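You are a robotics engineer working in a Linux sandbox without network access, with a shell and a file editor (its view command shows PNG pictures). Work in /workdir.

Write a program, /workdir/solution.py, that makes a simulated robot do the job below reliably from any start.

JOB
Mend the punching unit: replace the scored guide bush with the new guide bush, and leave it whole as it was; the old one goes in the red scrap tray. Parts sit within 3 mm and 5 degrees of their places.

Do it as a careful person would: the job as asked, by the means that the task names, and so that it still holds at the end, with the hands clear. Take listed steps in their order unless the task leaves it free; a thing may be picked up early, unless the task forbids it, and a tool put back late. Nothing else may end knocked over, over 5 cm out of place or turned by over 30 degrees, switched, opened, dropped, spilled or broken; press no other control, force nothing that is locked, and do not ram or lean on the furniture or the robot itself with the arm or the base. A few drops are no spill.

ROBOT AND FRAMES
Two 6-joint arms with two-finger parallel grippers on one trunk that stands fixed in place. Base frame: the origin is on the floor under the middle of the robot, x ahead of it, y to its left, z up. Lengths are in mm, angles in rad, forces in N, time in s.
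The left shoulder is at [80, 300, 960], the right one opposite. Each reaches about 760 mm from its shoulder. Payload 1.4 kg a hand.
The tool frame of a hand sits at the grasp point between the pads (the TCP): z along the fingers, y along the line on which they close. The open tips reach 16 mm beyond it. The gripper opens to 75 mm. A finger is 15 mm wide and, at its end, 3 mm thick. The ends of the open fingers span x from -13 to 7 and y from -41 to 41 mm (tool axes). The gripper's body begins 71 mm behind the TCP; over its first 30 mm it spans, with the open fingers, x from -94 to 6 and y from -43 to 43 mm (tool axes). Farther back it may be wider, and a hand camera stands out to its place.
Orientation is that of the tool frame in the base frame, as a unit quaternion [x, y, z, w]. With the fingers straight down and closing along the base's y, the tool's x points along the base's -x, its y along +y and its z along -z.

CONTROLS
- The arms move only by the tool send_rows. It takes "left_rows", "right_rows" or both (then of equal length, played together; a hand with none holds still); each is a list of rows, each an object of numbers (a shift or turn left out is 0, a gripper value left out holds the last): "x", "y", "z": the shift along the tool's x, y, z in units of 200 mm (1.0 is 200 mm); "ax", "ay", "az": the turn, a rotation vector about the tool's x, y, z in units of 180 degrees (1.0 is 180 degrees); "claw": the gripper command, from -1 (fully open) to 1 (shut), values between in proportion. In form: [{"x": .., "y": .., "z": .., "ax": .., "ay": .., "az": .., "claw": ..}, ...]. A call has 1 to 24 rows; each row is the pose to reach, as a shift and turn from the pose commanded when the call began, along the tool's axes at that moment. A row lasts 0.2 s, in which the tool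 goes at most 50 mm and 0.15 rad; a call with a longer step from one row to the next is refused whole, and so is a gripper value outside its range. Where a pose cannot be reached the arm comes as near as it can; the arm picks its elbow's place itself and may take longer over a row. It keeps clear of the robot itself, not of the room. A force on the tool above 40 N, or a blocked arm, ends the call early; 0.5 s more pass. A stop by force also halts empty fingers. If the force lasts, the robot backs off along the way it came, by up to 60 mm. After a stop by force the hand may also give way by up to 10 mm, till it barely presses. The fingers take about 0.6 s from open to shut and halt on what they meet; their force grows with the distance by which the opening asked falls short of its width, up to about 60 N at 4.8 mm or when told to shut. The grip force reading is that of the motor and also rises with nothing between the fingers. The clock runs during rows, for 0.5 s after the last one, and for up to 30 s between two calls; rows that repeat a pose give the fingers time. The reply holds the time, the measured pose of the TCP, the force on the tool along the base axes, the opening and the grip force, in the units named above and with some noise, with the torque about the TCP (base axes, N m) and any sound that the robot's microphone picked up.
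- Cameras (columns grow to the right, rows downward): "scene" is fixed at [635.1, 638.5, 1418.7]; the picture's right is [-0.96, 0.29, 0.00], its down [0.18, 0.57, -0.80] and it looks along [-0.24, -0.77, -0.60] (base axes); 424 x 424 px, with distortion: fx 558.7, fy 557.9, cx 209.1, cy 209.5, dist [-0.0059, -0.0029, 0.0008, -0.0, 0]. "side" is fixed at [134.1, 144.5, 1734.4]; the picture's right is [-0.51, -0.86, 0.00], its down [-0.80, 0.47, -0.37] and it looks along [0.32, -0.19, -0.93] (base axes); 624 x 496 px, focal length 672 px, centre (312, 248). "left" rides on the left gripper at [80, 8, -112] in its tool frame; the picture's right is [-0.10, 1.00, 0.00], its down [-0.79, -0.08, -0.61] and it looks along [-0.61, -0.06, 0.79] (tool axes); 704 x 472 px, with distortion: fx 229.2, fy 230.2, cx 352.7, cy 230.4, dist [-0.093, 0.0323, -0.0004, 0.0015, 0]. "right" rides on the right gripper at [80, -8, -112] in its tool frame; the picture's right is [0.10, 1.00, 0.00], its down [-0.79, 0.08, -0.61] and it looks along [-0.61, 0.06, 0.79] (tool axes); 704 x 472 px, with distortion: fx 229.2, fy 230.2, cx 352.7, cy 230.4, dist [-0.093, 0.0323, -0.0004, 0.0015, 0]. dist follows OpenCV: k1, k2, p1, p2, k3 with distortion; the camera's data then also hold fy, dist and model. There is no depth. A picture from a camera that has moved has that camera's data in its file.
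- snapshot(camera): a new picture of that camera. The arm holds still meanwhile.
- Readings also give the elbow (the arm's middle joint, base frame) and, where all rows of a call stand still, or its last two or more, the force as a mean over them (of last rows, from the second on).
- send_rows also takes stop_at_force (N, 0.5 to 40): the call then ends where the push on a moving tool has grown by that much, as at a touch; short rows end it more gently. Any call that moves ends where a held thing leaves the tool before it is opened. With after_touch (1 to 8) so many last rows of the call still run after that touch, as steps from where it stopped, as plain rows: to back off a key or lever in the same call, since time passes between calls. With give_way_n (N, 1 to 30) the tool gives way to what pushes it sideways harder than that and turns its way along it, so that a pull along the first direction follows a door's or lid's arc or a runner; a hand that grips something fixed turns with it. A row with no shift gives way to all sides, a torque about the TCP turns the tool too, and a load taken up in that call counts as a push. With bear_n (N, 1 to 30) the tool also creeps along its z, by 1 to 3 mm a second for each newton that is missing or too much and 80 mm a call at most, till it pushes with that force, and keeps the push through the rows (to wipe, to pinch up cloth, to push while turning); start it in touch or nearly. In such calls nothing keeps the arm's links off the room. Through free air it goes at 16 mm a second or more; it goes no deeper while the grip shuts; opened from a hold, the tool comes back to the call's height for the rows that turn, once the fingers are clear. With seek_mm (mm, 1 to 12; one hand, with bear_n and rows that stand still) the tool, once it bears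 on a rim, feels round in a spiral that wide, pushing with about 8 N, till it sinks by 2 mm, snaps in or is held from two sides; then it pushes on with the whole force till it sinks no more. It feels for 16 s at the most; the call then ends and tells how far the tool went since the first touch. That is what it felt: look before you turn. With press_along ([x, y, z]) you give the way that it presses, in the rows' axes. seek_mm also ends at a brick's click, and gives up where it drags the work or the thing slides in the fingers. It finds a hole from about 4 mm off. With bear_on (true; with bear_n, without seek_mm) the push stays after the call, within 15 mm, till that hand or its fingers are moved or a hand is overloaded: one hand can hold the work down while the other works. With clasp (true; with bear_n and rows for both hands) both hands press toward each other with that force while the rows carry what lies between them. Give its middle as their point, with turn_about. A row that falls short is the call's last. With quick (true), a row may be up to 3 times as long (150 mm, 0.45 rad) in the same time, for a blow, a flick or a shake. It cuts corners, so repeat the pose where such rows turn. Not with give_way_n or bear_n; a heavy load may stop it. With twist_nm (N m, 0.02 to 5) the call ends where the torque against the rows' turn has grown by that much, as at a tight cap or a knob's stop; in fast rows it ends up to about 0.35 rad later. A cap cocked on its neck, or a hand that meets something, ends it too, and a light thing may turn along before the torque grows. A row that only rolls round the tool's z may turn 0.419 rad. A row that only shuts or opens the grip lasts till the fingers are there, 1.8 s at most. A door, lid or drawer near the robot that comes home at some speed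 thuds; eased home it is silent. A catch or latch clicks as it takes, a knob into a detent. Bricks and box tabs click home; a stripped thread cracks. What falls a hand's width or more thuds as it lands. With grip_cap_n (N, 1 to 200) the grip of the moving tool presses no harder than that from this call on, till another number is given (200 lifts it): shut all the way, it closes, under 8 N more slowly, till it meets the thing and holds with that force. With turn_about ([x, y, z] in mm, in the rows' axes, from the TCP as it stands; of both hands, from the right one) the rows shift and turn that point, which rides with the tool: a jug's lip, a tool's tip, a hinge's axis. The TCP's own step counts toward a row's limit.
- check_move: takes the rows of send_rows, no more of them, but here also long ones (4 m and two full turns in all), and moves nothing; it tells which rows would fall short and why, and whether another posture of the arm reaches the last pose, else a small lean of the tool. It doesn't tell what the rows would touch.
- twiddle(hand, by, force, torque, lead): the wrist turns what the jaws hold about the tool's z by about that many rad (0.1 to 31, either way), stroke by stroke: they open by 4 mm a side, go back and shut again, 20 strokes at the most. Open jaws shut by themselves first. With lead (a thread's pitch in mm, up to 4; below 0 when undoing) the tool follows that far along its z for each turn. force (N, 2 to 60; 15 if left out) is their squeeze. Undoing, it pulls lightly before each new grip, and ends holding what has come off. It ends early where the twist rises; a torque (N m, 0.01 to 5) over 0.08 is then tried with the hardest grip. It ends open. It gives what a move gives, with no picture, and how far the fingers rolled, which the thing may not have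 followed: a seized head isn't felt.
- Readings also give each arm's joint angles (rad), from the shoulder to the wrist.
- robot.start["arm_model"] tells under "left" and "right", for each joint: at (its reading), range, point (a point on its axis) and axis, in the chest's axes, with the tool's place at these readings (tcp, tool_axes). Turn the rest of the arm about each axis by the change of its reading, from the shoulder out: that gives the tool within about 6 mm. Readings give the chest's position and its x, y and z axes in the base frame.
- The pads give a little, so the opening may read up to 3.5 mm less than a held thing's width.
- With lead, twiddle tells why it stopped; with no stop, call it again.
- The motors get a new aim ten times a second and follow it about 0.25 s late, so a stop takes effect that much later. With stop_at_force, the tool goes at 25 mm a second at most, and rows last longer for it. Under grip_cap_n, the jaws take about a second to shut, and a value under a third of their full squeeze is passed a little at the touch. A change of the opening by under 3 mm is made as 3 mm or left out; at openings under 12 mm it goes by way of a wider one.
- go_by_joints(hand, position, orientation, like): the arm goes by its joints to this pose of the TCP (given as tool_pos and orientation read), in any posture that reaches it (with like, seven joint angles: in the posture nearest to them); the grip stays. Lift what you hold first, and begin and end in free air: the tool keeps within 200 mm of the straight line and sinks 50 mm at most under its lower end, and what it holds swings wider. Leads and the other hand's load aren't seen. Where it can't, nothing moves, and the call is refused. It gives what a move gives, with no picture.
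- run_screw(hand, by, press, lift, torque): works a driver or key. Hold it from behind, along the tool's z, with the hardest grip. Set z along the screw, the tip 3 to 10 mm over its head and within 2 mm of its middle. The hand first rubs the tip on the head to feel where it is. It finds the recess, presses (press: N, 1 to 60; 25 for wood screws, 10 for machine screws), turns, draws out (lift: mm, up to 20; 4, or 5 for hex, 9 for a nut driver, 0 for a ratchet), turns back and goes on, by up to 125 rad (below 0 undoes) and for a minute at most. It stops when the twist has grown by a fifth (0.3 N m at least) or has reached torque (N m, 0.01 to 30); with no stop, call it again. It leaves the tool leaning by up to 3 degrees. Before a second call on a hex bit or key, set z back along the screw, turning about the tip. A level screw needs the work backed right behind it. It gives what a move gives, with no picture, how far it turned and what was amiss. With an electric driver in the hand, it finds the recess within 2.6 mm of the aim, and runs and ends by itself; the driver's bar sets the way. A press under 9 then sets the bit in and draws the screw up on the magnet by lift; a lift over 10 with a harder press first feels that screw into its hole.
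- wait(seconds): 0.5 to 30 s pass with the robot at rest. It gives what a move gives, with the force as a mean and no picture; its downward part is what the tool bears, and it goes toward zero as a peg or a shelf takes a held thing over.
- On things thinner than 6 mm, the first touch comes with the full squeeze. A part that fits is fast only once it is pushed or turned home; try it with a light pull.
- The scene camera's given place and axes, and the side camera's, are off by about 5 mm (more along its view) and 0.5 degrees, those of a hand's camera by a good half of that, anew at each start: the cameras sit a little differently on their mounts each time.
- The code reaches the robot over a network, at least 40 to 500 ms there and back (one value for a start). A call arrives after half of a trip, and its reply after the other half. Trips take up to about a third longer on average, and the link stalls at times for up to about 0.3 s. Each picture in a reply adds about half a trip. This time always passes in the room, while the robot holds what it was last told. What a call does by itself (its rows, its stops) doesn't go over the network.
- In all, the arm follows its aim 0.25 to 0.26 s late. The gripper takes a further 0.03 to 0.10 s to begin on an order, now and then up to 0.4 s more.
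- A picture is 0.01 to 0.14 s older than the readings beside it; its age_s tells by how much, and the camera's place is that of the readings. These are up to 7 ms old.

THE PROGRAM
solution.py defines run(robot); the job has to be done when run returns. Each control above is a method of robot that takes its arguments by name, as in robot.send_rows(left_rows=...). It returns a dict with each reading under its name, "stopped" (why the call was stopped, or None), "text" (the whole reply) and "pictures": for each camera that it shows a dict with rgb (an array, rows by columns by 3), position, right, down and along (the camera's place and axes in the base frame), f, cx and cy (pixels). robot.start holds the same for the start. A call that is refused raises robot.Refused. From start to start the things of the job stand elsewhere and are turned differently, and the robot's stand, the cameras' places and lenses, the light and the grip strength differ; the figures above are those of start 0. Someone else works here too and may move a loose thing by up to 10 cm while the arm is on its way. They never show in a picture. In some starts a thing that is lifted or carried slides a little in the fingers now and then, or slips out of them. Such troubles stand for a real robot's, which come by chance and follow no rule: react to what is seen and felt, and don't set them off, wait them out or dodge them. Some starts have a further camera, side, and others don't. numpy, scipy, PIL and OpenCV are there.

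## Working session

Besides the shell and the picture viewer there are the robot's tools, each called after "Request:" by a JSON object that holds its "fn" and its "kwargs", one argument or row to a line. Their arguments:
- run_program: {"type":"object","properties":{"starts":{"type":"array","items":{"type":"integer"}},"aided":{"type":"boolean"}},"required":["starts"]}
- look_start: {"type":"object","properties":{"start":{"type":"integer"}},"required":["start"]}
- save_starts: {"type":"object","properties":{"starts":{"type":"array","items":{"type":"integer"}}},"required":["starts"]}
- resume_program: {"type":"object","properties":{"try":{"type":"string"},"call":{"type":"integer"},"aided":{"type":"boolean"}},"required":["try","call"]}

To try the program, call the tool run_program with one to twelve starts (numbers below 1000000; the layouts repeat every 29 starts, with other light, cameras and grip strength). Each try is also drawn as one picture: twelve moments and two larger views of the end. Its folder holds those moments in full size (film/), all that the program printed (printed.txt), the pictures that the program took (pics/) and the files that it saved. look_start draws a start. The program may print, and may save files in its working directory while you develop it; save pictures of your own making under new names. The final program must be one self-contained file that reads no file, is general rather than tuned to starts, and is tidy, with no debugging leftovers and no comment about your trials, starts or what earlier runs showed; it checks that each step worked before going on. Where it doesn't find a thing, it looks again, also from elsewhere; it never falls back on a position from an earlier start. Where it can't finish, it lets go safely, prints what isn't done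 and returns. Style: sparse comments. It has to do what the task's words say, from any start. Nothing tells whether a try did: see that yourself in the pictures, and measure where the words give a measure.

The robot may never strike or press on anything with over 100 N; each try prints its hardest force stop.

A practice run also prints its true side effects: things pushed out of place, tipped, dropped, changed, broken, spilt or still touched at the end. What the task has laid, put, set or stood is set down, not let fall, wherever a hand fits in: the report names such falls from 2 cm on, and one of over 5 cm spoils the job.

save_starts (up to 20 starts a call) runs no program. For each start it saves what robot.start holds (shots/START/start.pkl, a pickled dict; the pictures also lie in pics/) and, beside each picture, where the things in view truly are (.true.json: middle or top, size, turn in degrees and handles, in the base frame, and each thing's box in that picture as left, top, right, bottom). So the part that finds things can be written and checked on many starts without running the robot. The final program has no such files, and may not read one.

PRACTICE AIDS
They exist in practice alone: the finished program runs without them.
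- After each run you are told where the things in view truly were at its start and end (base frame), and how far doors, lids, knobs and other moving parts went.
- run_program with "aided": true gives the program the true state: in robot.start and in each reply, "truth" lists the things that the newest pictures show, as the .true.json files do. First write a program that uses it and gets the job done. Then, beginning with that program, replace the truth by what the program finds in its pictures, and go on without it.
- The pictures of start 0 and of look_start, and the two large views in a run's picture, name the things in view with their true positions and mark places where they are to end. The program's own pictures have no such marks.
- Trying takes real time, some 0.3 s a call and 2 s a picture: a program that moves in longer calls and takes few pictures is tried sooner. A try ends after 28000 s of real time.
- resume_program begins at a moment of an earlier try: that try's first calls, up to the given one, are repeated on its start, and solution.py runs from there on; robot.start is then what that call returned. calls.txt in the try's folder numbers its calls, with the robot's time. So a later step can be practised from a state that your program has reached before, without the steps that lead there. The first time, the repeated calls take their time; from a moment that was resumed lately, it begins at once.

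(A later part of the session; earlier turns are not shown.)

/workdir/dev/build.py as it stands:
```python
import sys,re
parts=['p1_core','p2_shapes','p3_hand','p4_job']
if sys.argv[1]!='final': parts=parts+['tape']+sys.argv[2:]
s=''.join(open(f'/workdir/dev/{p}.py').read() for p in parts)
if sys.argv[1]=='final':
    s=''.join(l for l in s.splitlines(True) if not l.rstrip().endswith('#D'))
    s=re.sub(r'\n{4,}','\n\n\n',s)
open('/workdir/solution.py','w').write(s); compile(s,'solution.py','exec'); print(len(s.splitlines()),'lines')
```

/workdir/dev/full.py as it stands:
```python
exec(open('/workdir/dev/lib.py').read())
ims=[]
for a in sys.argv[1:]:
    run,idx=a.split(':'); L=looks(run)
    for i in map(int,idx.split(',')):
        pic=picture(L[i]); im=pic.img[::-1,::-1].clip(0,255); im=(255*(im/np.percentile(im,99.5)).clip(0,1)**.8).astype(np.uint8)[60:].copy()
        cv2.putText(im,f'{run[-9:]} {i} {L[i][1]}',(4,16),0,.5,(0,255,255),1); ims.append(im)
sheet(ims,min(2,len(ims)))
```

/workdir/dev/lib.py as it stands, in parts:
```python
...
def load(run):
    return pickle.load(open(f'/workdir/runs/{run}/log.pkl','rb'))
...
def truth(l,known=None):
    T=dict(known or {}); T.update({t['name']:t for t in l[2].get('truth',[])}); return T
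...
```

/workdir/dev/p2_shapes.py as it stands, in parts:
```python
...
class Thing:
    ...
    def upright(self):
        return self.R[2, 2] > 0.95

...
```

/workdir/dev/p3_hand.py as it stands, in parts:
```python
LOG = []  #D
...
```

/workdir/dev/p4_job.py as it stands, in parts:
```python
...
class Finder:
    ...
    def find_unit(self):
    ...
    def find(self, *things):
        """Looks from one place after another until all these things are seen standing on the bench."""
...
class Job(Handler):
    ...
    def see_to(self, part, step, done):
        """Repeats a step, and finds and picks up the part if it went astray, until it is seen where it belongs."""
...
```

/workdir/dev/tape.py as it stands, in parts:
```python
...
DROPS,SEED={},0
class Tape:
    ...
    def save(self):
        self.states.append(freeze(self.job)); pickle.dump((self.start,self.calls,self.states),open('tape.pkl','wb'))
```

```bash
cd /workdir; cat > dev/rt.py <<'E'
exec(open('/workdir/dev/lib.py').read())
for run in sys.argv[1:]:
    cur=[];T={};n=0
    for l in load(run):
        if l[0]=='rub': cur.append(l[2])
        if l[0]=='look':
            T=truth(l,T)
            if len(cur)>25:
                a=np.array(cur); print(run[-3:],'out',' '.join(f'{x:.1f}' for x in a[::2,0])); print('    z  ',' '.join(f'{x:.1f}' for x in a[::2,2])); print('    mid',' '.join(f'{x:.1f}' for x in (a[:-1:2,1]+a[1::2,1])/2)); print('    amp',' '.join(f'{x:.1f}' for x in abs(a[:-1:2,1]-a[1::2,1])/2))
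            cur=[]
E
python3 dev/rt.py 052_start125 052_start116 052_start115 052_start120 049_start104 049_start105
```

```text
125 out -1.3 -1.1 -0.6 -0.3 -0.1 1.0 2.9 2.8 2.7 2.6 2.3 1.8 2.1 2.2 2.5 2.5 2.1 1.7 1.1 0.7 1.6 1.8
    z   -2.9 -3.3 -3.1 -3.1 -3.3 -3.6 -3.8 -4.2 -4.2 -4.2 -4.4 -4.3 -4.4 -4.0 -4.0 -4.0 -4.4 -4.3 -4.4 -4.2 -4.3 -4.1
    mid 0.3 -0.7 -0.6 -0.5 -0.1 -0.0 -0.6 -0.5 -0.6 -0.5 -0.5 -0.6 -0.5 -0.4 -0.7 -0.5 -0.6 -0.4 -0.7 -0.6 -0.7 -0.5
    amp 0.9 1.9 2.1 3.3 2.8 2.8 2.8 2.9 2.8 2.9 3.0 3.0 2.9 2.8 3.0 2.9 3.0 3.1 2.9 3.3 2.9 3.0
125 out -1.6 -1.9 -1.3 -1.1 -0.9 1.0 3.2 3.8 3.5 2.9 2.6 2.8 2.5 2.8 3.1 3.1 2.6 2.5 2.5 2.9 2.8 2.7
    z   -1.7 -2.2 -2.3 -2.0 -2.0 -2.0 -3.0 -4.2 -4.3 -4.1 -4.3 -4.5 -4.3 -4.2 -4.3 -4.3 -4.8 -4.7 -4.5 -4.5 -4.7 -4.6
    mid 2.4 2.1 0.9 0.8 2.0 1.5 0.3 0.5 0.2 0.4 0.6 0.5 0.5 0.8 0.7 0.6 0.9 0.6 0.5 0.7 0.9 1.0
    amp 2.5 1.7 1.9 2.2 3.6 3.5 3.2 2.5 2.4 2.5 2.6 2.6 2.6 2.9 2.5 2.8 2.8 2.7 2.6 2.7 2.9 3.0
125 out 0.5 0.4 0.5 0.1 0.0 -1.9 -1.5 0.0 0.1 -0.3 -0.6 -1.1 -0.7 0.0 0.3 0.9 1.0 0.0 -0.2 -0.7 -0.5 0.2
    z   -0.8 -1.1 -1.0 -1.0 -1.2 -3.1 -3.1 -3.0 -2.9 -2.9 -3.1 -3.3 -3.4 -3.1 -3.1 -2.7 -2.9 -2.8 -3.0 -2.9 -3.4 -3.2
    mid 0.5 0.4 -1.1 -1.1 2.6 -1.3 -0.1 1.2 0.7 0.4 -0.2 -0.1 0.6 0.8 0.9 0.7 1.2 0.1 -0.0 0.2 0.2 0.4
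    amp 0.7 1.9 2.1 2.3 6.0 2.1 3.8 2.5 2.5 3.5 2.6 4.3 3.5 3.4 3.3 3.4 3.1 4.2 4.1 4.1 4.3 4.1
125 out -0.2 -0.3 0.1 0.0 -0.1 -0.2 0.4 0.5 0.7 0.5 0.1 -0.5 -0.1 0.0 0.3 0.7 0.9 0.5 -0.7 -0.5 -0.2 0.3
    z   -1.2 -2.1 -2.9 -2.9 -3.1 -3.1 -3.1 -2.8 -3.1 -3.0 -3.3 -3.2 -3.1 -2.9 -3.0 -2.9 -3.0 -2.9 -3.2 -3.1 -3.2 -3.0
    mid 0.1 -0.2 0.7 0.2 0.1 0.2 -0.1 -0.1 -0.1 -0.3 -0.3 -0.1 -0.2 0.1 -0.1 -0.4 -0.3 -0.3 -0.4 -0.1 -0.2 -0.1
    amp 0.7 2.8 2.0 2.5 2.8 2.6 2.7 2.8 2.9 2.9 3.2 3.1 3.2 3.0 3.1 3.1 2.9 3.1 2.9 3.2 2.9 3.2
116 out -2.1 0.7 0.5 0.0 0.2 0.1 0.5 0.4 0.5 0.3 -0.2 -0.4 -0.1 0.2 0.2 0.7 0.9 0.3 -0.2 -0.4 -0.3 0.2
    z   -3.1 -3.6 -3.6 -3.6 -3.6 -3.7 -3.7 -3.7 -3.5 -4.0 -3.8 -3.9 -4.1 -3.8 -3.8 -3.8 -3.9 -3.8 -4.0 -3.8 -4.0 -3.4
    mid 0.6 -1.4 -0.8 -0.7 -0.6 -0.6 -0.6 -1.1 -1.1 -0.5 -0.7 -0.8 -0.7 -0.4 -1.1 -1.2 -1.0 -0.5 -0.6 -0.7 -0.6 -1.1
    amp 1.1 2.8 2.6 2.8 3.0 3.1 3.0 3.3 3.3 3.1 2.9 3.3 3.1 3.0 3.4 3.4 3.4 2.9 3.1 3.2 2.9 3.6
115 out -1.1 -0.9 -0.7 -2.2 -1.9 2.6 2.5 2.4 2.2 0.4 -0.5 -1.5 -1.4 -1.2 -0.0 2.0 2.0
    z   -0.6 -0.3 -0.6 -0.9 -0.8 -2.5 -2.4 -2.6 -2.5 -2.8 -3.1 -2.5 -2.9 -2.9 -2.7 -3.4 -6.4
    mid 0.9 -0.0 1.8 0.8 2.7 -0.5 1.0 -0.7 1.0 0.0 0.2 0.3 0.5 1.3 1.6 1.2 0.9
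    amp 1.4 2.5 4.7 2.6 4.1 2.7 4.1 2.8 4.4 3.0 3.1 2.9 2.9 3.6 3.4 3.2 3.0
120 out 0.8 0.5 0.7 -0.0 -0.1 -0.4 -0.4 -0.2 0.0 -0.4 -0.6 -2.6 -2.7 -1.8 0.7 0.9 1.0 0.8 -0.8 -6.7
    z   -1.2 -1.3 -1.5 -1.6 -1.5 -1.6 -1.9 -1.7 -1.5 -1.7 -1.9 -2.6 -2.4 -2.0 -1.7 -1.8 -1.4 -1.8 -1.6 -7.2
    mid 1.2 0.3 0.2 0.2 0.4 -1.3 -1.0 -0.4 -0.9 -0.6 -0.4 -0.6 -0.5 -0.2 -0.5 -0.7 -0.7 -0.8 -0.5
    amp 1.2 2.3 2.6 2.9 2.9 3.4 3.3 3.2 3.4 3.2 3.3 3.9 3.8 3.5 3.1 3.2 3.2 3.5 4.5
120 out -0.2 -0.7 -0.6 -0.5 -1.0 -0.9 -0.4 0.2 0.4 0.4 0.1 0.5 0.4 0.3 0.6 1.0 0.6 0.8 0.6 0.8 0.7 0.8
    z   -0.4 -0.8 -0.7 -1.0 -1.0 -1.2 -1.3 -1.3 -1.3 -1.5 -1.9 -1.5 -1.8 -1.9 -1.8 -1.8 -1.7 -1.6 -1.7 -1.5 -1.5 -2.0
    mid 0.0 -1.1 -0.7 -0.3 -0.6 -0.1 -0.0 -0.5 0.4 -0.4 -0.6 -0.5 -0.6 -0.5 -0.5 -1.0 -0.9 -0.8 -0.8 -0.8 -0.7 -0.9
    amp 0.6 2.2 3.0 2.4 2.6 3.2 2.6 2.9 3.9 3.0 2.9 2.9 3.0 2.8 2.8 3.0 3.1 2.9 3.0 3.0 3.3 3.3
104 out -1.7 -1.8 -1.3 -1.0 -1.1 -0.4 -0.5 -0.3 0.2 -0.4 -0.5 -0.9 -0.9 -0.7 -0.4 0.1 -0.1 -0.2 -0.6 -2.1 -2.3 -1.5
    z   -2.2 -2.4 -2.2 -2.5 -2.6 -2.3 -2.2 -2.1 -1.9 -2.1 -2.5 -2.6 -2.6 -2.3 -2.2 -2.1 -2.1 -2.3 -2.3 -3.1 -3.0 -2.5
    mid 2.0 1.2 -1.2 -0.4 -0.9 -0.7 -0.5 -0.5 -0.6 -0.3 -0.2 -0.1 -0.3 -0.5 -0.7 -0.5 -0.0 0.6 0.7 -0.1 -0.3 -0.4
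    amp 1.4 2.4 3.4 2.8 2.9 2.9 2.9 3.0 3.1 3.3 3.3 3.5 3.5 3.3 3.4 3.3 4.1 3.7 4.0 3.5 3.6 3.6
105 out 0.1 0.3 0.1 0.4 0.5 0.3 0.6 0.7 0.5 0.5 0.3 0.2 0.3 0.2 0.6 0.8 0.6 0.4 0.1 0.3 0.3 0.3
    z   -0.2 -0.1 -0.3 -0.3 0.1 -0.0 -0.0 0.2 -0.3 -0.2 -0.3 -0.3 -0.3 -0.1 -0.3 0.2 0.1 -0.2 -0.5 -0.2 -0.3 -0.2
    mid 1.0 0.1 0.3 0.0 0.1 3.6 3.6 3.3 2.8 2.0 1.9 2.1 2.2 2.0 2.0 2.4 1.9 2.5 1.9 1.7 2.4 2.2
    amp 1.7 2.6 2.7 2.7 8.6 2.1 2.3 2.2 2.0 1.8 1.6 2.0 2.1 1.9 1.8 1.9 1.6 2.3 1.9 1.4 2.6 2.1
105 out 0.6 0.6 0.2 0.1 -1.2 -0.5 -0.6 -0.3 -0.0 -0.2 -0.3 -0.5 -0.3 -0.3 0.8 2.0 2.3 1.8 0.5 -0.3 -1.6 -1.2
    z   0.5 0.2 -0.2 -0.2 -0.4 -0.4 -0.5 -0.8 -0.6 -0.8 -1.0 -1.2 -0.9 -1.0 -1.1 -0.8 -1.0 -0.8 -1.0 -0.9 -1.0 -0.9
    mid 1.5 0.4 0.3 0.5 -0.8 -0.1 0.2 0.0 -0.4 -1.0 -0.4 0.2 -0.2 0.6 0.6 -0.1 0.5 0.4 -0.8 0.7 0.4 0.5
    amp 1.1 2.4 2.6 2.7 2.9 3.3 2.9 3.5 3.8 3.3 3.4 3.7 3.8 3.9 4.7 4.5 4.0 3.3 3.7 4.1 3.5 3.3
```

```bash
cd /workdir; cat > dev/xq.py <<'E'


def run(robot):
    robot = Tape(robot); job = Job(robot)
    try:
        job.find_unit(); job.find(job.new, job.block, job.tray)
        DROPS.update({'punch': 1})
        job.see_to(job.punch, job.park_punch, job.is_parked)
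        print('parked', job.punch.upright())
        if job.punch.upright(): DROPS.update({'punch': 1})
        job.see_to(job.punch, job.refit_punch, is_home)
        print('OK')
    except Trouble as t:
        print('Trouble', t)
    finally:
        pickle.dump(LOG, open('log.pkl', 'wb')); robot.save()
E
python3 dev/build.py dev xq
```

```text
1831 lines
```

Request:
{"fn": "run_program", "kwargs": {
  "starts": [126,127,128,129,130,131],
  "aided": true
}}

```text
start 126: the program ran to its end; ended at 429 s after 175 calls; force stops 0; side effects: none; picture: runs/053_start126/film.png
truly, at the start (base frame, mm): guide bush middle [536.0, -300.0, 767.0], turned 30.0 degrees; stripper spring middle [483.0, -122.0, 849.0], turned -90.0 degrees; spring collar middle [483.0, -122.0, 871.0], turned -90.0 degrees; headed punch middle [483.0, -122.0, 838.0], turned -90.0 degrees; scored guide bush middle [483.0, -122.0, 811.0], turned -90.0 degrees; red scrap tray top [473.0, 100.0, 744.0], turned -90.0 degrees; tool block middle [463.0, -215.0, 755.0], turned -90.0 degrees; punching unit frame middle [483.0, -66.0, 781.0], turned -90.0 degrees; scrap tray middle [473.0, 100.0, 754.0], turned -90.0 degrees; green plug gauge middle [449.0, 253.0, 773.0], turned -90.0 degrees; blue plug gauge middle [425.0, 297.0, 773.0], turned -90.0 degrees; red plug gauge middle [497.0, 253.0, 773.0], turned -90.0 degrees; white plug gauge middle [473.0, 297.0, 773.0], turned -90.0 degrees; gauge block middle [473.0, 275.0, 751.0], turned -90.0 degrees; yellow plug gauge middle [521.0, 297.0, 773.0], turned -90.0 degrees; leaflet middle [668.0, 18.0, 873.0], turned -92.0 degrees
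truly, at the end (base frame, mm): guide bush middle [536.0, -300.0, 767.0], turned 30.0 degrees; stripper spring middle [483.0, -122.0, 849.0], turned -90.0 degrees; spring collar middle [482.0, -122.0, 871.0], turned -121.0 degrees; headed punch middle [483.0, -122.0, 838.0], turned -96.0 degrees; scored guide bush middle [483.0, -122.0, 811.0], turned -90.0 degrees; red scrap tray top [473.0, 100.0, 744.0], turned -90.0 degrees; punching unit frame middle [483.0, -67.0, 781.0], turned -90.0 degrees; tool block middle [462.0, -215.0, 755.0], turned -90.0 degrees; leaflet middle [668.0, 18.0, 873.0], turned -92.0 degrees; scrap tray middle [473.0, 100.0, 754.0], turned -90.0 degrees; blue plug gauge middle [425.0, 297.0, 773.0], turned -90.0 degrees; green plug gauge middle [449.0, 253.0, 773.0], turned -90.0 degrees; white plug gauge middle [473.0, 297.0, 773.0], turned -90.0 degrees; red plug gauge middle [497.0, 253.0, 773.0], turned -90.0 degrees; gauge block middle [473.0, 275.0, 751.0], turned -90.0 degrees; yellow plug gauge middle [521.0, 297.0, 773.0], turned -90.0 degrees
parked True
OK

start 127: the program ran to its end; ended at 442 s after 94 calls; force stops 0; side effects: none; picture: runs/053_start127/film.png
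truly, at the start (base frame, mm): guide bush middle [407.0, -126.0, 767.0], turned 147.0 degrees; stripper spring middle [483.0, -122.0, 849.0], turned -90.0 degrees; spring collar middle [483.0, -122.0, 871.0], turned -90.0 degrees; headed punch middle [483.0, -122.0, 838.0], turned -90.0 degrees; scored guide bush middle [483.0, -122.0, 811.0], turned -90.0 degrees; red scrap tray top [473.0, 100.0, 744.0], turned -90.0 degrees; tool block middle [463.0, -215.0, 755.0], turned -90.0 degrees; punching unit frame middle [483.0, -66.0, 781.0], turned -90.0 degrees; scrap tray middle [473.0, 100.0, 754.0], turned -90.0 degrees; green plug gauge middle [449.0, 253.0, 773.0], turned -90.0 degrees; blue plug gauge middle [425.0, 297.0, 773.0], turned -90.0 degrees; red plug gauge middle [497.0, 253.0, 773.0], turned -90.0 degrees; white plug gauge middle [473.0, 297.0, 773.0], turned -90.0 degrees; gauge block middle [473.0, 275.0, 751.0], turned -90.0 degrees; leaflet middle [677.0, -186.0, 873.0], turned -84.0 degrees; yellow plug gauge middle [521.0, 297.0, 773.0], turned -90.0 degrees
truly, at the end (base frame, mm): guide bush middle [407.0, -126.0, 767.0], turned 147.0 degrees; stripper spring middle [483.0, -122.0, 849.0], turned -90.0 degrees; spring collar middle [483.0, -128.0, 871.0], turned -92.0 degrees; headed punch middle [488.0, -131.0, 918.0], turned -91.0 degrees; scored guide bush middle [483.0, -122.0, 811.0], turned -90.0 degrees; red scrap tray top [473.0, 100.0, 744.0], turned -90.0 degrees; leaflet middle [677.0, -186.0, 873.0], turned -84.0 degrees; punching unit frame middle [483.0, -67.0, 781.0], turned -90.0 degrees; tool block middle [463.0, -215.0, 755.0], turned -90.0 degrees; scrap tray middle [473.0, 100.0, 754.0], turned -90.0 degrees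; blue plug gauge middle [425.0, 297.0, 773.0], turned -90.0 degrees; green plug gauge middle [449.0, 253.0, 773.0], turned -90.0 degrees; white plug gauge middle [473.0, 297.0, 773.0], turned -90.0 degrees; red plug gauge middle [497.0, 253.0, 773.0], turned -90.0 degrees; gauge block middle [473.0, 275.0, 751.0], turned -90.0 degrees; yellow plug gauge middle [521.0, 297.0, 773.0], turned -90.0 degrees
Trouble the punch was not found again

start 128: the program ran to its end; ended at 321 s after 133 calls; force stops 0; side effects: none; picture: runs/053_start128/film.png
truly, at the start (base frame, mm): guide bush middle [442.0, -291.0, 767.0], turned -108.0 degrees; stripper spring middle [483.0, -122.0, 849.0], turned -90.0 degrees; spring collar middle [483.0, -122.0, 871.0], turned -90.0 degrees; headed punch middle [483.0, -122.0, 838.0], turned -90.0 degrees; scored guide bush middle [483.0, -122.0, 811.0], turned -90.0 degrees; red scrap tray top [473.0, 100.0, 744.0], turned -90.0 degrees; tool block middle [463.0, -215.0, 755.0], turned -90.0 degrees; punching unit frame middle [483.0, -66.0, 781.0], turned -90.0 degrees; scrap tray middle [473.0, 100.0, 754.0], turned -90.0 degrees; green plug gauge middle [449.0, 253.0, 773.0], turned -90.0 degrees; blue plug gauge middle [425.0, 297.0, 773.0], turned -90.0 degrees; red plug gauge middle [497.0, 253.0, 773.0], turned -90.0 degrees; white plug gauge middle [473.0, 297.0, 773.0], turned -90.0 degrees; gauge block middle [473.0, 275.0, 751.0], turned -90.0 degrees; yellow plug gauge middle [521.0, 297.0, 773.0], turned -90.0 degrees; leaflet middle [681.0, -161.0, 873.0], turned -87.0 degrees
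truly, at the end (base frame, mm): guide bush middle [442.0, -291.0, 767.0], turned -108.0 degrees; stripper spring middle [483.0, -122.0, 849.0], turned -90.0 degrees; spring collar middle [488.0, -173.0, 748.0], turned -124.0 degrees; headed punch middle [478.0, -163.0, 790.0], turned -143.0 degrees; scored guide bush middle [483.0, -122.0, 811.0], turned -90.0 degrees; red scrap tray top [473.0, 100.0, 744.0], turned -90.0 degrees; punching unit frame middle [483.0, -67.0, 781.0], turned -90.0 degrees; blue plug gauge middle [425.0, 297.0, 773.0], turned -90.0 degrees; tool block middle [463.0, -216.0, 755.0], turned -91.0 degrees; green plug gauge middle [449.0, 253.0, 773.0], turned -90.0 degrees; white plug gauge middle [473.0, 297.0, 773.0], turned -90.0 degrees; leaflet middle [681.0, -161.0, 873.0], turned -87.0 degrees; red plug gauge middle [497.0, 253.0, 773.0], turned -90.0 degrees; gauge block middle [473.0, 275.0, 751.0], turned -90.0 degrees; yellow plug gauge middle [521.0, 297.0, 773.0], turned -90.0 degrees; stamped bracket middle [417.0, 470.0, 751.0], turned -90.0 degrees
parked True
Trouble the punch lies where it can't be gripped

start 129: the program ran to its end; ended at 448 s after 332 calls; force stops 0; side effects: none; picture: runs/053_start129/film.png
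truly, at the start (base frame, mm): guide bush middle [460.0, -297.0, 767.0], turned 131.0 degrees; stripper spring middle [483.0, -122.0, 849.0], turned -90.0 degrees; spring collar middle [483.0, -122.0, 871.0], turned -90.0 degrees; headed punch middle [483.0, -122.0, 838.0], turned -90.0 degrees; scored guide bush middle [483.0, -122.0, 811.0], turned -90.0 degrees; red scrap tray top [473.0, 100.0, 744.0], turned -90.0 degrees; blue plug gauge middle [425.0, 297.0, 773.0], turned -90.0 degrees; green plug gauge middle [449.0, 253.0, 773.0], turned -90.0 degrees; white plug gauge middle [473.0, 297.0, 773.0], turned -90.0 degrees; tool block middle [463.0, -215.0, 755.0], turned -90.0 degrees; red plug gauge middle [497.0, 253.0, 773.0], turned -90.0 degrees; gauge block middle [473.0, 275.0, 751.0], turned -90.0 degrees; yellow plug gauge middle [521.0, 297.0, 773.0], turned -90.0 degrees; stamped bracket middle [417.0, 470.0, 751.0], turned -90.0 degrees; punching unit frame middle [483.0, -66.0, 781.0], turned -90.0 degrees; scrap tray middle [473.0, 100.0, 754.0], turned -90.0 degrees
truly, at the end (base frame, mm): guide bush middle [440.0, -306.0, 755.0], turned -166.0 degrees; stripper spring middle [484.0, -121.0, 849.0], turned -92.0 degrees; spring collar middle [483.0, -122.0, 871.0], turned -98.0 degrees; headed punch middle [483.0, -122.0, 838.0], turned -124.0 degrees; scored guide bush middle [483.0, -122.0, 812.0], turned -90.0 degrees; red scrap tray top [473.0, 100.0, 744.0], turned -90.0 degrees; punching unit frame middle [483.0, -66.0, 781.0], turned -90.0 degrees; tool block middle [463.0, -215.0, 755.0], turned -90.0 degrees; leaflet middle [660.0, -195.0, 873.0], turned -85.0 degrees; scrap tray middle [473.0, 100.0, 754.0], turned -90.0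 degrees; blue plug gauge middle [425.0, 297.0, 773.0], turned -90.0 degrees; green plug gauge middle [449.0, 253.0, 773.0], turned -90.0 degrees; white plug gauge middle [473.0, 297.0, 773.0], turned -90.0 degrees; red plug gauge middle [497.0, 253.0, 773.0], turned -90.0 degrees; gauge block middle [473.0, 275.0, 751.0], turned -90.0 degrees; yellow plug gauge middle [521.0, 297.0, 773.0], turned -90.0 degrees
parked False
OK

start 130: the program ran to its end; ended at 93 s after 35 calls; force stops 0; side effects: none; picture: runs/053_start130/film.png
truly, at the start (base frame, mm): guide bush middle [469.0, -313.0, 767.0], turned -11.0 degrees; stripper spring middle [483.0, -122.0, 849.0], turned -90.0 degrees; spring collar middle [483.0, -122.0, 871.0], turned -90.0 degrees; headed punch middle [483.0, -122.0, 838.0], turned -90.0 degrees; scored guide bush middle [483.0, -122.0, 811.0], turned -90.0 degrees; red scrap tray top [473.0, 100.0, 744.0], turned -90.0 degrees; tool block middle [463.0, -215.0, 755.0], turned -90.0 degrees; scrap tray middle [473.0, 100.0, 754.0], turned -90.0 degrees; punching unit frame middle [483.0, -66.0, 781.0], turned -90.0 degrees; green plug gauge middle [449.0, 253.0, 773.0], turned -90.0 degrees; blue plug gauge middle [425.0, 297.0, 773.0], turned -90.0 degrees; red plug gauge middle [497.0, 253.0, 773.0], turned -90.0 degrees; white plug gauge middle [473.0, 297.0, 773.0], turned -90.0 degrees; gauge block middle [473.0, 275.0, 751.0], turned -90.0 degrees; yellow plug gauge middle [521.0, 297.0, 773.0], turned -90.0 degrees; leaflet middle [696.0, -123.0, 873.0], turned -92.0 degrees
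truly, at the end (base frame, mm): guide bush middle [469.0, -313.0, 767.0], turned -11.0 degrees; stripper spring middle [483.0, -122.0, 849.0], turned -90.0 degrees; spring collar middle [489.0, -165.0, 745.0], turned -115.0 degrees; headed punch middle [505.0, -339.0, 748.0], turned -7.0 degrees; scored guide bush middle [483.0, -122.0, 811.0], turned -90.0 degrees; red scrap tray top [473.0, 100.0, 744.0], turned -90.0 degrees; tool block middle [464.0, -211.0, 755.0], turned -85.0 degrees; blue plug gauge middle [425.0, 297.0, 773.0], turned -90.0 degrees; punching unit frame middle [483.0, -67.0, 781.0], turned -90.0 degrees; leaflet middle [696.0, -123.0, 873.0], turned -92.0 degrees; green plug gauge middle [449.0, 253.0, 773.0], turned -90.0 degrees; white plug gauge middle [473.0, 297.0, 773.0], turned -90.0 degrees; red plug gauge middle [497.0, 253.0, 773.0], turned -90.0 degrees; gauge block middle [473.0, 275.0, 751.0], turned -90.0 degrees; yellow plug gauge middle [521.0, 297.0, 773.0], turned -90.0 degrees; stamped bracket middle [417.0, 470.0, 751.0], turned -90.0 degrees
Trouble the punch lies where it can't be gripped

start 131: the program ran to its end; ended at 325 s after 106 calls; force stops 0; side effects: none; picture: runs/053_start131/film.png
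truly, at the start (base frame, mm): guide bush middle [420.0, -312.0, 767.0], turned 18.0 degrees; stripper spring middle [483.0, -122.0, 849.0], turned -90.0 degrees; spring collar middle [483.0, -122.0, 871.0], turned -90.0 degrees; headed punch middle [483.0, -122.0, 838.0], turned -90.0 degrees; scored guide bush middle [483.0, -122.0, 811.0], turned -90.0 degrees; red scrap tray top [473.0, 100.0, 744.0], turned -90.0 degrees; blue plug gauge middle [425.0, 297.0, 773.0], turned -90.0 degrees; green plug gauge middle [449.0, 253.0, 773.0], turned -90.0 degrees; white plug gauge middle [473.0, 297.0, 773.0], turned -90.0 degrees; tool block middle [463.0, -215.0, 755.0], turned -90.0 degrees; red plug gauge middle [497.0, 253.0, 773.0], turned -90.0 degrees; gauge block middle [473.0, 275.0, 751.0], turned -90.0 degrees; yellow plug gauge middle [521.0, 297.0, 773.0], turned -90.0 degrees; punching unit frame middle [483.0, -66.0, 781.0], turned -90.0 degrees; stamped bracket middle [417.0, 470.0, 751.0], turned -90.0 degrees; scrap tray middle [473.0, 100.0, 754.0], turned -90.0 degrees
truly, at the end (base frame, mm): guide bush middle [420.0, -312.0, 767.0], turned 18.0 degrees; stripper spring middle [483.0, -122.0, 849.0], turned -90.0 degrees; spring collar middle [500.0, -308.0, 756.0], turned -110.0 degrees; headed punch middle [488.0, -303.0, 755.0], turned 47.0 degrees; scored guide bush middle [483.0, -122.0, 811.0], turned -90.0 degrees; red scrap tray top [473.0, 100.0, 744.0], turned -90.0 degrees; tool block middle [463.0, -215.0, 755.0], turned -90.0 degrees; punching unit frame middle [483.0, -67.0, 781.0], turned -90.0 degrees; blue plug gauge middle [425.0, 297.0, 773.0], turned -90.0 degrees; green plug gauge middle [449.0, 253.0, 773.0], turned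 -90.0 degrees; white plug gauge middle [473.0, 297.0, 773.0], turned -90.0 degrees; leaflet middle [663.0, -85.0, 873.0], turned -88.0 degrees; red plug gauge middle [497.0, 253.0, 773.0], turned -90.0 degrees; gauge block middle [473.0, 275.0, 751.0], turned -90.0 degrees; yellow plug gauge middle [521.0, 297.0, 773.0], turned -90.0 degrees; stamped bracket middle [417.0, 470.0, 751.0], turned -90.0 degrees
parked False
Trouble the punch lies where it can't be gripped
```

```bash
cd /workdir; python3 dev/sum.py runs/053* | cut -c1-130
```

```text
== 053_start126 parked True | OK | 
 7 c23 drop punch (10 -41 148)
  10 unplaced views 0.54
  11 any 1 1.06 0.81 other 33 0.77 0.44
  found punch (0 0 98) t0 err (0 0 0) T 0
 28 c98 drop punch (7 -64 123)
  31 any 13 0.55 0.63 other 0 0.43 0.26
  34 any 55 0.43 0.46 other 66 0.37 0.48
  37 any 3 0.63 0.83 other 36 0.71 0.49
  found punch (7 -72 2) t0 err (2 4 -80) T 0
== 053_start127 Trouble the punch was not found again | 
 7 c24 drop punch (11 -44 147)
  10 any 50 0.7 0.38 other 21 0.3 0.36
  13 any 71 0.41 0.47 other 71 0.37 0.4
  16 any 36 0.85 0.55 other 66 0.5 0.42
  19 any 2 0.73 0.79 other 1 0.37 0.3
  found collar (0 -8 130) t0 err (1 -2 -2) T 4
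  found punch (-48 -67 -1) t36 err (-50 -51 -179) T 12
  turn 318 at 96 sw/pitch -122 -3 -> (0 -8 125) 15 33
  20 unplaced grasp 0.50
 20 c60 the punch is not where it was
  23 any 39 0.61 0.5 other 21 0.42 0.35
  26 any 97 0.4 0.34 other 69 0.36 0.37
  29 any 59 0.61 0.3 other 157 0.44 0.44
  33 any 136 0.52 0.37 other 47 0.39 0.45
  36 any 33 0.23 0.25 other 18 0.21 0.23
== 053_start128 parked True | Trouble the punch lies where it can't be gripped | 
 7 c24 drop punch (20 -75 61)
  10 any 5 0.74 0.87 other 1 0.43 0.38
  found punch (15 -71 2) t0 err (3 1 -80) T 0
 31 c114 drop punch (6 -39 149)
  34 any 69 0.49 0.46 other 0 0.46 0.31
  37 any 18 0.49 0.82 other 55 0.42 0.36
  found punch (-6 -41 59) t18 err (-1 -1 9) T 19
== 053_start129 parked False | OK | 
  2 unplaced find 0.43
  3 unplaced find 0.42
 11 c32 drop punch (13 -58 124)
  14 any 68 0.89 0.65 other 152 0.65 0.4
  found punch (31 -203 5) t67 err (-0 8 -7) T 82
  turn 583 at 82 sw/pitch 126 -9 -> (0 0 46) 0 58
  15 unplaced grasp 0.00
  16 unplaced close_in 0.00
  17 unplaced close_in 0.00
  18 unplaced close_in 0.00
  19 unplaced grasp 0.00
  20 unplaced raise_fallen 0.39
  21 unplaced lift 0.34
  53 unplaced bring 0.00
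  54 unplaced refit_punch 0.00
== 053_start130 Trouble the punch lies where it can't be gripped | 
 7 c24 drop punch (13 -57 147)
  10 any 63 0.68 0.52 other 45 0.36 0.39
  found punch (-21 -73 32) t66 err (-43 143 24) T 86
== 053_start131 parked False | Trouble the punch lies where it can't be gripped | 
 7 c24 drop punch (11 -58 133)
  10 any 1 0.31 0.28 other 30 0.31 0.24
  13 any 74 0.38 0.39 other 137 0.37 0.38
  16 any 83 0.85 0.57 other 73 0.73 0.56
  found punch (0 -212 13) t83 err (-3 4 1) T 82
  turn 82 at 85 sw/pitch 93 -27 -> (0 0 46) 0 56
  17 unplaced grasp 0.00
  18 unplaced close_in 0.00
  19 unplaced close_in 0.00
  20 unplaced close_in 0.00
  21 unplaced close_in 0.00
  22 unplaced grasp 0.00
  STOP stopped in row 22 (right hand): the arm was blocked (forearm on someth
 22 c80 the hand was held off by something
  29 any 91 0.72 0.61 other 95 0.32 0.38
  found punch (3 -178 16) t92 err (-2 2 1) T 95
```

```bash
cd /workdir; python3 dev/build.py final; grep -n "LOG\|pickle\|Tape\|sys\.\|\.log\b\[" solution.py | head; sed -n 1,58p solution.py
```

```text
1736 lines
from contextlib import suppress
from functools import cache
from itertools import islice, product

import cv2
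import numpy as np
from scipy.ndimage import gaussian_filter
from scipy.spatial.transform import Rotation

X, Y, Z = np.eye(3)
I3 = np.eye(3)
rad = np.radians


def vec(*v):
    return np.array(v, float)


def norm(v):
    return np.linalg.norm(v, axis=-1)


def unit(v):
    return v / (norm(v)[..., None] + 1e-12)


def rot(v):
    return cv2.Rodrigues(np.asarray(v, float))[0]


def rotvec(R):
    return Rotation.from_matrix(R).as_rotvec()


def turn(a):
    return rot(Z * a)


def lean(yaw, pitch):
    """Tool axes with the fingers down, swung forward by pitch and heading along yaw."""
    return turn(yaw) @ rot(-Y * pitch) @ np.diag([-1.0, 1.0, -1.0])


def bearing(v):
    return np.arctan2(v[1], v[0])


def heading_of(R):
    return bearing(np.cross(R[:, 1], Z))


def pitch_of(R):
    return np.arctan2(-R[2, 0], -R[2, 2])


def spread(shift, angle):
    return np.diag(np.r_[np.broadcast_to(shift, 3), rad(np.broadcast_to(angle, 3))] ** 2)
```

Request:
{"fn": "run_program", "kwargs": {
  "starts": [132,133]
}}

```text
start 132: the program ran to its end; ended at 762 s after 497 calls; force stops 0; side effects: none; picture: runs/054_start132/film.png
truly, at the start (base frame, mm): guide bush middle [395.0, -313.0, 767.0], turned 91.0 degrees; stripper spring middle [483.0, -172.0, 849.0], turned -90.0 degrees; spring collar middle [483.0, -172.0, 871.0], turned -90.0 degrees; headed punch middle [483.0, -172.0, 838.0], turned -90.0 degrees; scored guide bush middle [483.0, -172.0, 811.0], turned -90.0 degrees; red scrap tray top [473.0, 50.0, 744.0], turned -90.0 degrees; blue plug gauge middle [425.0, 247.0, 773.0], turned -90.0 degrees; green plug gauge middle [449.0, 203.0, 773.0], turned -90.0 degrees; white plug gauge middle [473.0, 247.0, 773.0], turned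 -90.0 degrees; tool block middle [471.0, -293.0, 755.0], turned -94.0 degrees; red plug gauge middle [497.0, 203.0, 773.0], turned -90.0 degrees; stamped bracket middle [417.0, 420.0, 751.0], turned -90.0 degrees; gauge block middle [473.0, 225.0, 751.0], turned -90.0 degrees; yellow plug gauge middle [521.0, 247.0, 773.0], turned -90.0 degrees; punching unit frame middle [483.0, -116.0, 781.0], turned -90.0 degrees; scrap tray middle [473.0, 50.0, 754.0], turned -90.0 degrees
truly, at the end (base frame, mm): guide bush middle [483.0, -172.0, 811.0], turned 113.0 degrees; stripper spring middle [483.0, -172.0, 849.0], turned -92.0 degrees; spring collar middle [482.0, -171.0, 871.0], turned 59.0 degrees; headed punch middle [483.0, -172.0, 838.0], turned -78.0 degrees; scored guide bush middle [442.0, 30.0, 771.0], turned -66.0 degrees; red scrap tray top [473.0, 50.0, 744.0], turned -90.0 degrees; punching unit frame middle [483.0, -117.0, 781.0], turned -90.0 degrees; tool block middle [466.0, -295.0, 755.0], turned -98.0 degrees; blue plug gauge middle [425.0, 247.0, 773.0], turned -90.0 degrees; green plug gauge middle [449.0, 203.0, 773.0], turned -90.0 degrees; white plug gauge middle [473.0, 247.0, 773.0], turned -90.0 degrees; stamped bracket middle [417.0, 420.0, 751.0], turned -90.0 degrees; red plug gauge middle [497.0, 203.0, 773.0], turned -90.0 degrees; gauge block middle [473.0, 225.0, 751.0], turned -90.0 degrees; yellow plug gauge middle [521.0, 247.0, 773.0], turned -90.0 degrees; scrap tray middle [473.0, 50.0, 754.0], turned -90.0 degrees

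start 133: the program ran to its end; ended at 577 s after 338 calls; force stops 0; side effects: none; picture: runs/054_start133/film.png
truly, at the start (base frame, mm): guide bush middle [566.0, -196.0, 767.0], turned -178.0 degrees; stripper spring middle [483.0, -122.0, 849.0], turned -90.0 degrees; spring collar middle [483.0, -122.0, 871.0], turned -90.0 degrees; headed punch middle [483.0, -122.0, 838.0], turned -90.0 degrees; scored guide bush middle [483.0, -122.0, 811.0], turned -90.0 degrees; red scrap tray top [473.0, 100.0, 744.0], turned -90.0 degrees; tool block middle [463.0, -215.0, 755.0], turned -90.0 degrees; punching unit frame middle [483.0, -66.0, 781.0], turned -90.0 degrees; scrap tray middle [473.0, 100.0, 754.0], turned -90.0 degrees; green plug gauge middle [449.0, 253.0, 773.0], turned -90.0 degrees; blue plug gauge middle [425.0, 297.0, 773.0], turned -90.0 degrees; red plug gauge middle [497.0, 253.0, 773.0], turned -90.0 degrees; white plug gauge middle [473.0, 297.0, 773.0], turned -90.0 degrees; gauge block middle [473.0, 275.0, 751.0], turned -90.0 degrees; yellow plug gauge middle [521.0, 297.0, 773.0], turned -90.0 degrees; leaflet middle [700.0, -90.0, 873.0], turned -91.0 degrees
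truly, at the end (base frame, mm): guide bush middle [483.0, -122.0, 811.0], turned 150.0 degrees; stripper spring middle [482.0, -123.0, 849.0], turned -84.0 degrees; spring collar middle [482.0, -123.0, 871.0], turned -86.0 degrees; headed punch middle [482.0, -122.0, 838.0], turned -86.0 degrees; scored guide bush middle [470.0, 101.0, 760.0], turned -63.0 degrees; red scrap tray top [473.0, 100.0, 744.0], turned -90.0 degrees; tool block middle [462.0, -215.0, 755.0], turned -90.0 degrees; blue plug gauge middle [425.0, 297.0, 773.0], turned -90.0 degrees; punching unit frame middle [483.0, -67.0, 781.0], turned -90.0 degrees; green plug gauge middle [449.0, 253.0, 773.0], turned -90.0 degrees; white plug gauge middle [473.0, 297.0, 773.0], turned -90.0 degrees; red plug gauge middle [497.0, 253.0, 773.0], turned -90.0 degrees; gauge block middle [473.0, 275.0, 751.0], turned -90.0 degrees; yellow plug gauge middle [521.0, 297.0, 773.0], turned -90.0 degrees; stamped bracket middle [417.0, 470.0, 751.0], turned -90.0 degrees; scrap tray middle [473.0, 100.0, 754.0], turned -90.0 degrees
```

```bash
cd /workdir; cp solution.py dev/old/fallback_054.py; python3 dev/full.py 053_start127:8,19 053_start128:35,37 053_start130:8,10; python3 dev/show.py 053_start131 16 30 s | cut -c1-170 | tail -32
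```

```text
      c77 n22 t266 tcp(-2.8 -217.8 140.3) lag(17.6 42.9 17.8) F(1.6 1.4 -0.5) Mz0.04 g32.2 stopped in row 22 (right hand): the arm was blocked (forearm on something outsi
      c78 n5 t268 tcp(-15.3 -213.5 165.3) lag(-14.5 6.4 -26.8) F(1.3 2.7 -4.4) Mz-0.02 g32.2  
      c79 n11 t271 tcp(25.3 -228.7 158.8) lag(39.0 35.4 48.9) F(2.7 11.8 4.2) Mz-0.1 g32.2  
      c80 n2 t273 tcp(27.4 -222.0 161.7) lag(2.2 6.8 2.9) F(0.7 3.2 0.8) Mz-0.05 g32.2  
   astray the hand was held off by something
      c81 n13 t276 tcp(-52.9 -202.3 162.4) lag(-4.5 -3.8 -10.1) F(1.6 0.1 -2.5) Mz0.0 g32.2  
23 c82 lay 0.90/270 tcp(-51.2 -203.9 152.0) g32.2 part(-41.1 -194.0 62.2) tilt(0.5 -2.2) err(5.7 3.3 0.2) T3 
      c83 n2 t279 tcp(-49.2 -208.7 165.2) lag(-8.5 -1.4 -15.4) F(2.5 -0.6 -3.6) Mz0.04 g32.2  
      c84 n11 t282 tcp(-14.0 -175.5 102.2) lag(-5.3 -4.8 -6.1) F(-0.4 0.7 1.2) Mz0.02 g32.2  
24 c85 lay 0.72/178 tcp(-12.9 -177.1 100.5) g32.2 part(13.7 -177.6 13.7) tilt(-10.0 4.3) err(5.9 4.4 1.1) T13 held 0.94 235 (-2.1 -2.3 -0.2) (0.4 -1.9 0.0)|slid 0.93 240 
      c86 n2 t286 tcp(-9.8 -172.6 95.8) lag(-7.6 -4.4 -9.8) F(-1.7 -0.7 -2.7) Mz0.06 g32.2  
25 c87 lay 0.69/159 tcp(-10.1 -172.4 96.1) g32.2 part(15.1 -173.8 9.2) tilt(-12.0 3.3) err(1.4 2.5 0.1) T13 
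      c88 n2 t288 tcp(-9.8 -174.0 89.8) lag(-5.0 -4.9 -6.2) F(0.9 1.2 2.9) Mz-0.05 g32.2  
      c89 n3 t290 tcp(-14.2 -171.8 81.1) lag(0.3 -4.3 2.4) F(-2.2 0.4 2.2) Mz0.02 g32.2  
      c90 n3 t292 tcp(-13.9 -172.2 73.8) lag(0.0 -4.6 3.1) F(-0.1 -1.2 2.0) Mz0.01 g32.2  
      c91 n3 t293 tcp(-12.7 -172.5 67.9) lag(0.6 -4.8 4.0) F(-0.3 -0.9 2.2) Mz0.02 g32.2  
      c92 n3 t295 tcp(-11.9 -172.2 64.1) lag(1.0 -4.5 5.7) F(-0.5 -0.8 2.2) Mz0.03 g32.2  
      c93 n3 t296 tcp(-11.5 -172.0 61.5) lag(1.1 -4.2 6.6) F(-0.3 0.4 2.3) Mz0.04 g32.2  
      c94 n3 t298 tcp(-11.3 -172.7 59.6) lag(1.1 -4.9 7.2) F(-1.9 0.6 2.6) Mz0.0 g32.2  
      c95 n3 t299 tcp(-10.8 -172.1 58.0) lag(1.4 -4.3 7.4) F(-1.8 0.2 3.1) Mz0.02 g32.2  
      c96 n3 t301 tcp(-10.5 -172.6 56.8) lag(1.6 -4.8 7.7) F(-1.1 0.0 2.9) Mz-0.02 g32.2  
26 c97 release 0.76/87 tcp(-10.6 -172.5 61.2) g32.2 part(14.2 -175.1 -25.8) tilt(-11.6 4.0) err(0.9 2.4 3.2) T12 
      c98 n2 t303 tcp(-9.4 -173.1 62.1) lag(-8.0 -4.9 -11.0) F(0.4 1.4 -1.5) Mz-0.05 g32.2  
      c99 n3 t305 tcp(-7.8 -172.2 63.9) lag(-6.4 -3.9 -9.2) F(1.1 -0.8 -0.7) Mz0.0 g55.1  
      c100 n14 t309 tcp(-1.7 -171.7 181.4) lag(-3.2 -4.6 -7.6) F(-0.7 -0.5 -2.0) Mz0.05 g55.1  
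      c101 n13 t312 tcp(-44.1 -169.8 195.6) lag(-1.8 -4.5 0.4) F(-2.7 -0.8 -1.2) Mz0.05 g55.1  
27 c102 views 0.97/315 tcp(-48.0 -173.4 196.0) g55.1 
      c103 n12 t318 tcp(-26.7 -136.3 194.6) lag(-0.6 -4.2 2.5) F(-3.4 -0.4 -1.4) Mz0.02 g55.1  
28 c104 views 0.93/56 tcp(-24.5 -138.9 195.2) g55.1 
      c105 n23 t324 tcp(-25.4 -202.5 190.6) lag(-1.4 -3.5 0.8) F(-2.1 1.1 -1.0) Mz-0.04 g55.1  
29 c106 views 0.83/69 tcp(-31.4 -193.3 191.7) g55.1 any 0 0.22 0.16 (-1.4 0.9 141.9) 0|any 91 0.72 0.6 (3.3 -178.3 12.0) 0|any 91 0.72 0.61 (3.4 -178.2 11.9) 0|any 20 0.2
   found punch (51.0 -197.0 18.4) (-0.9 0.4 -0.0) 37.0
```

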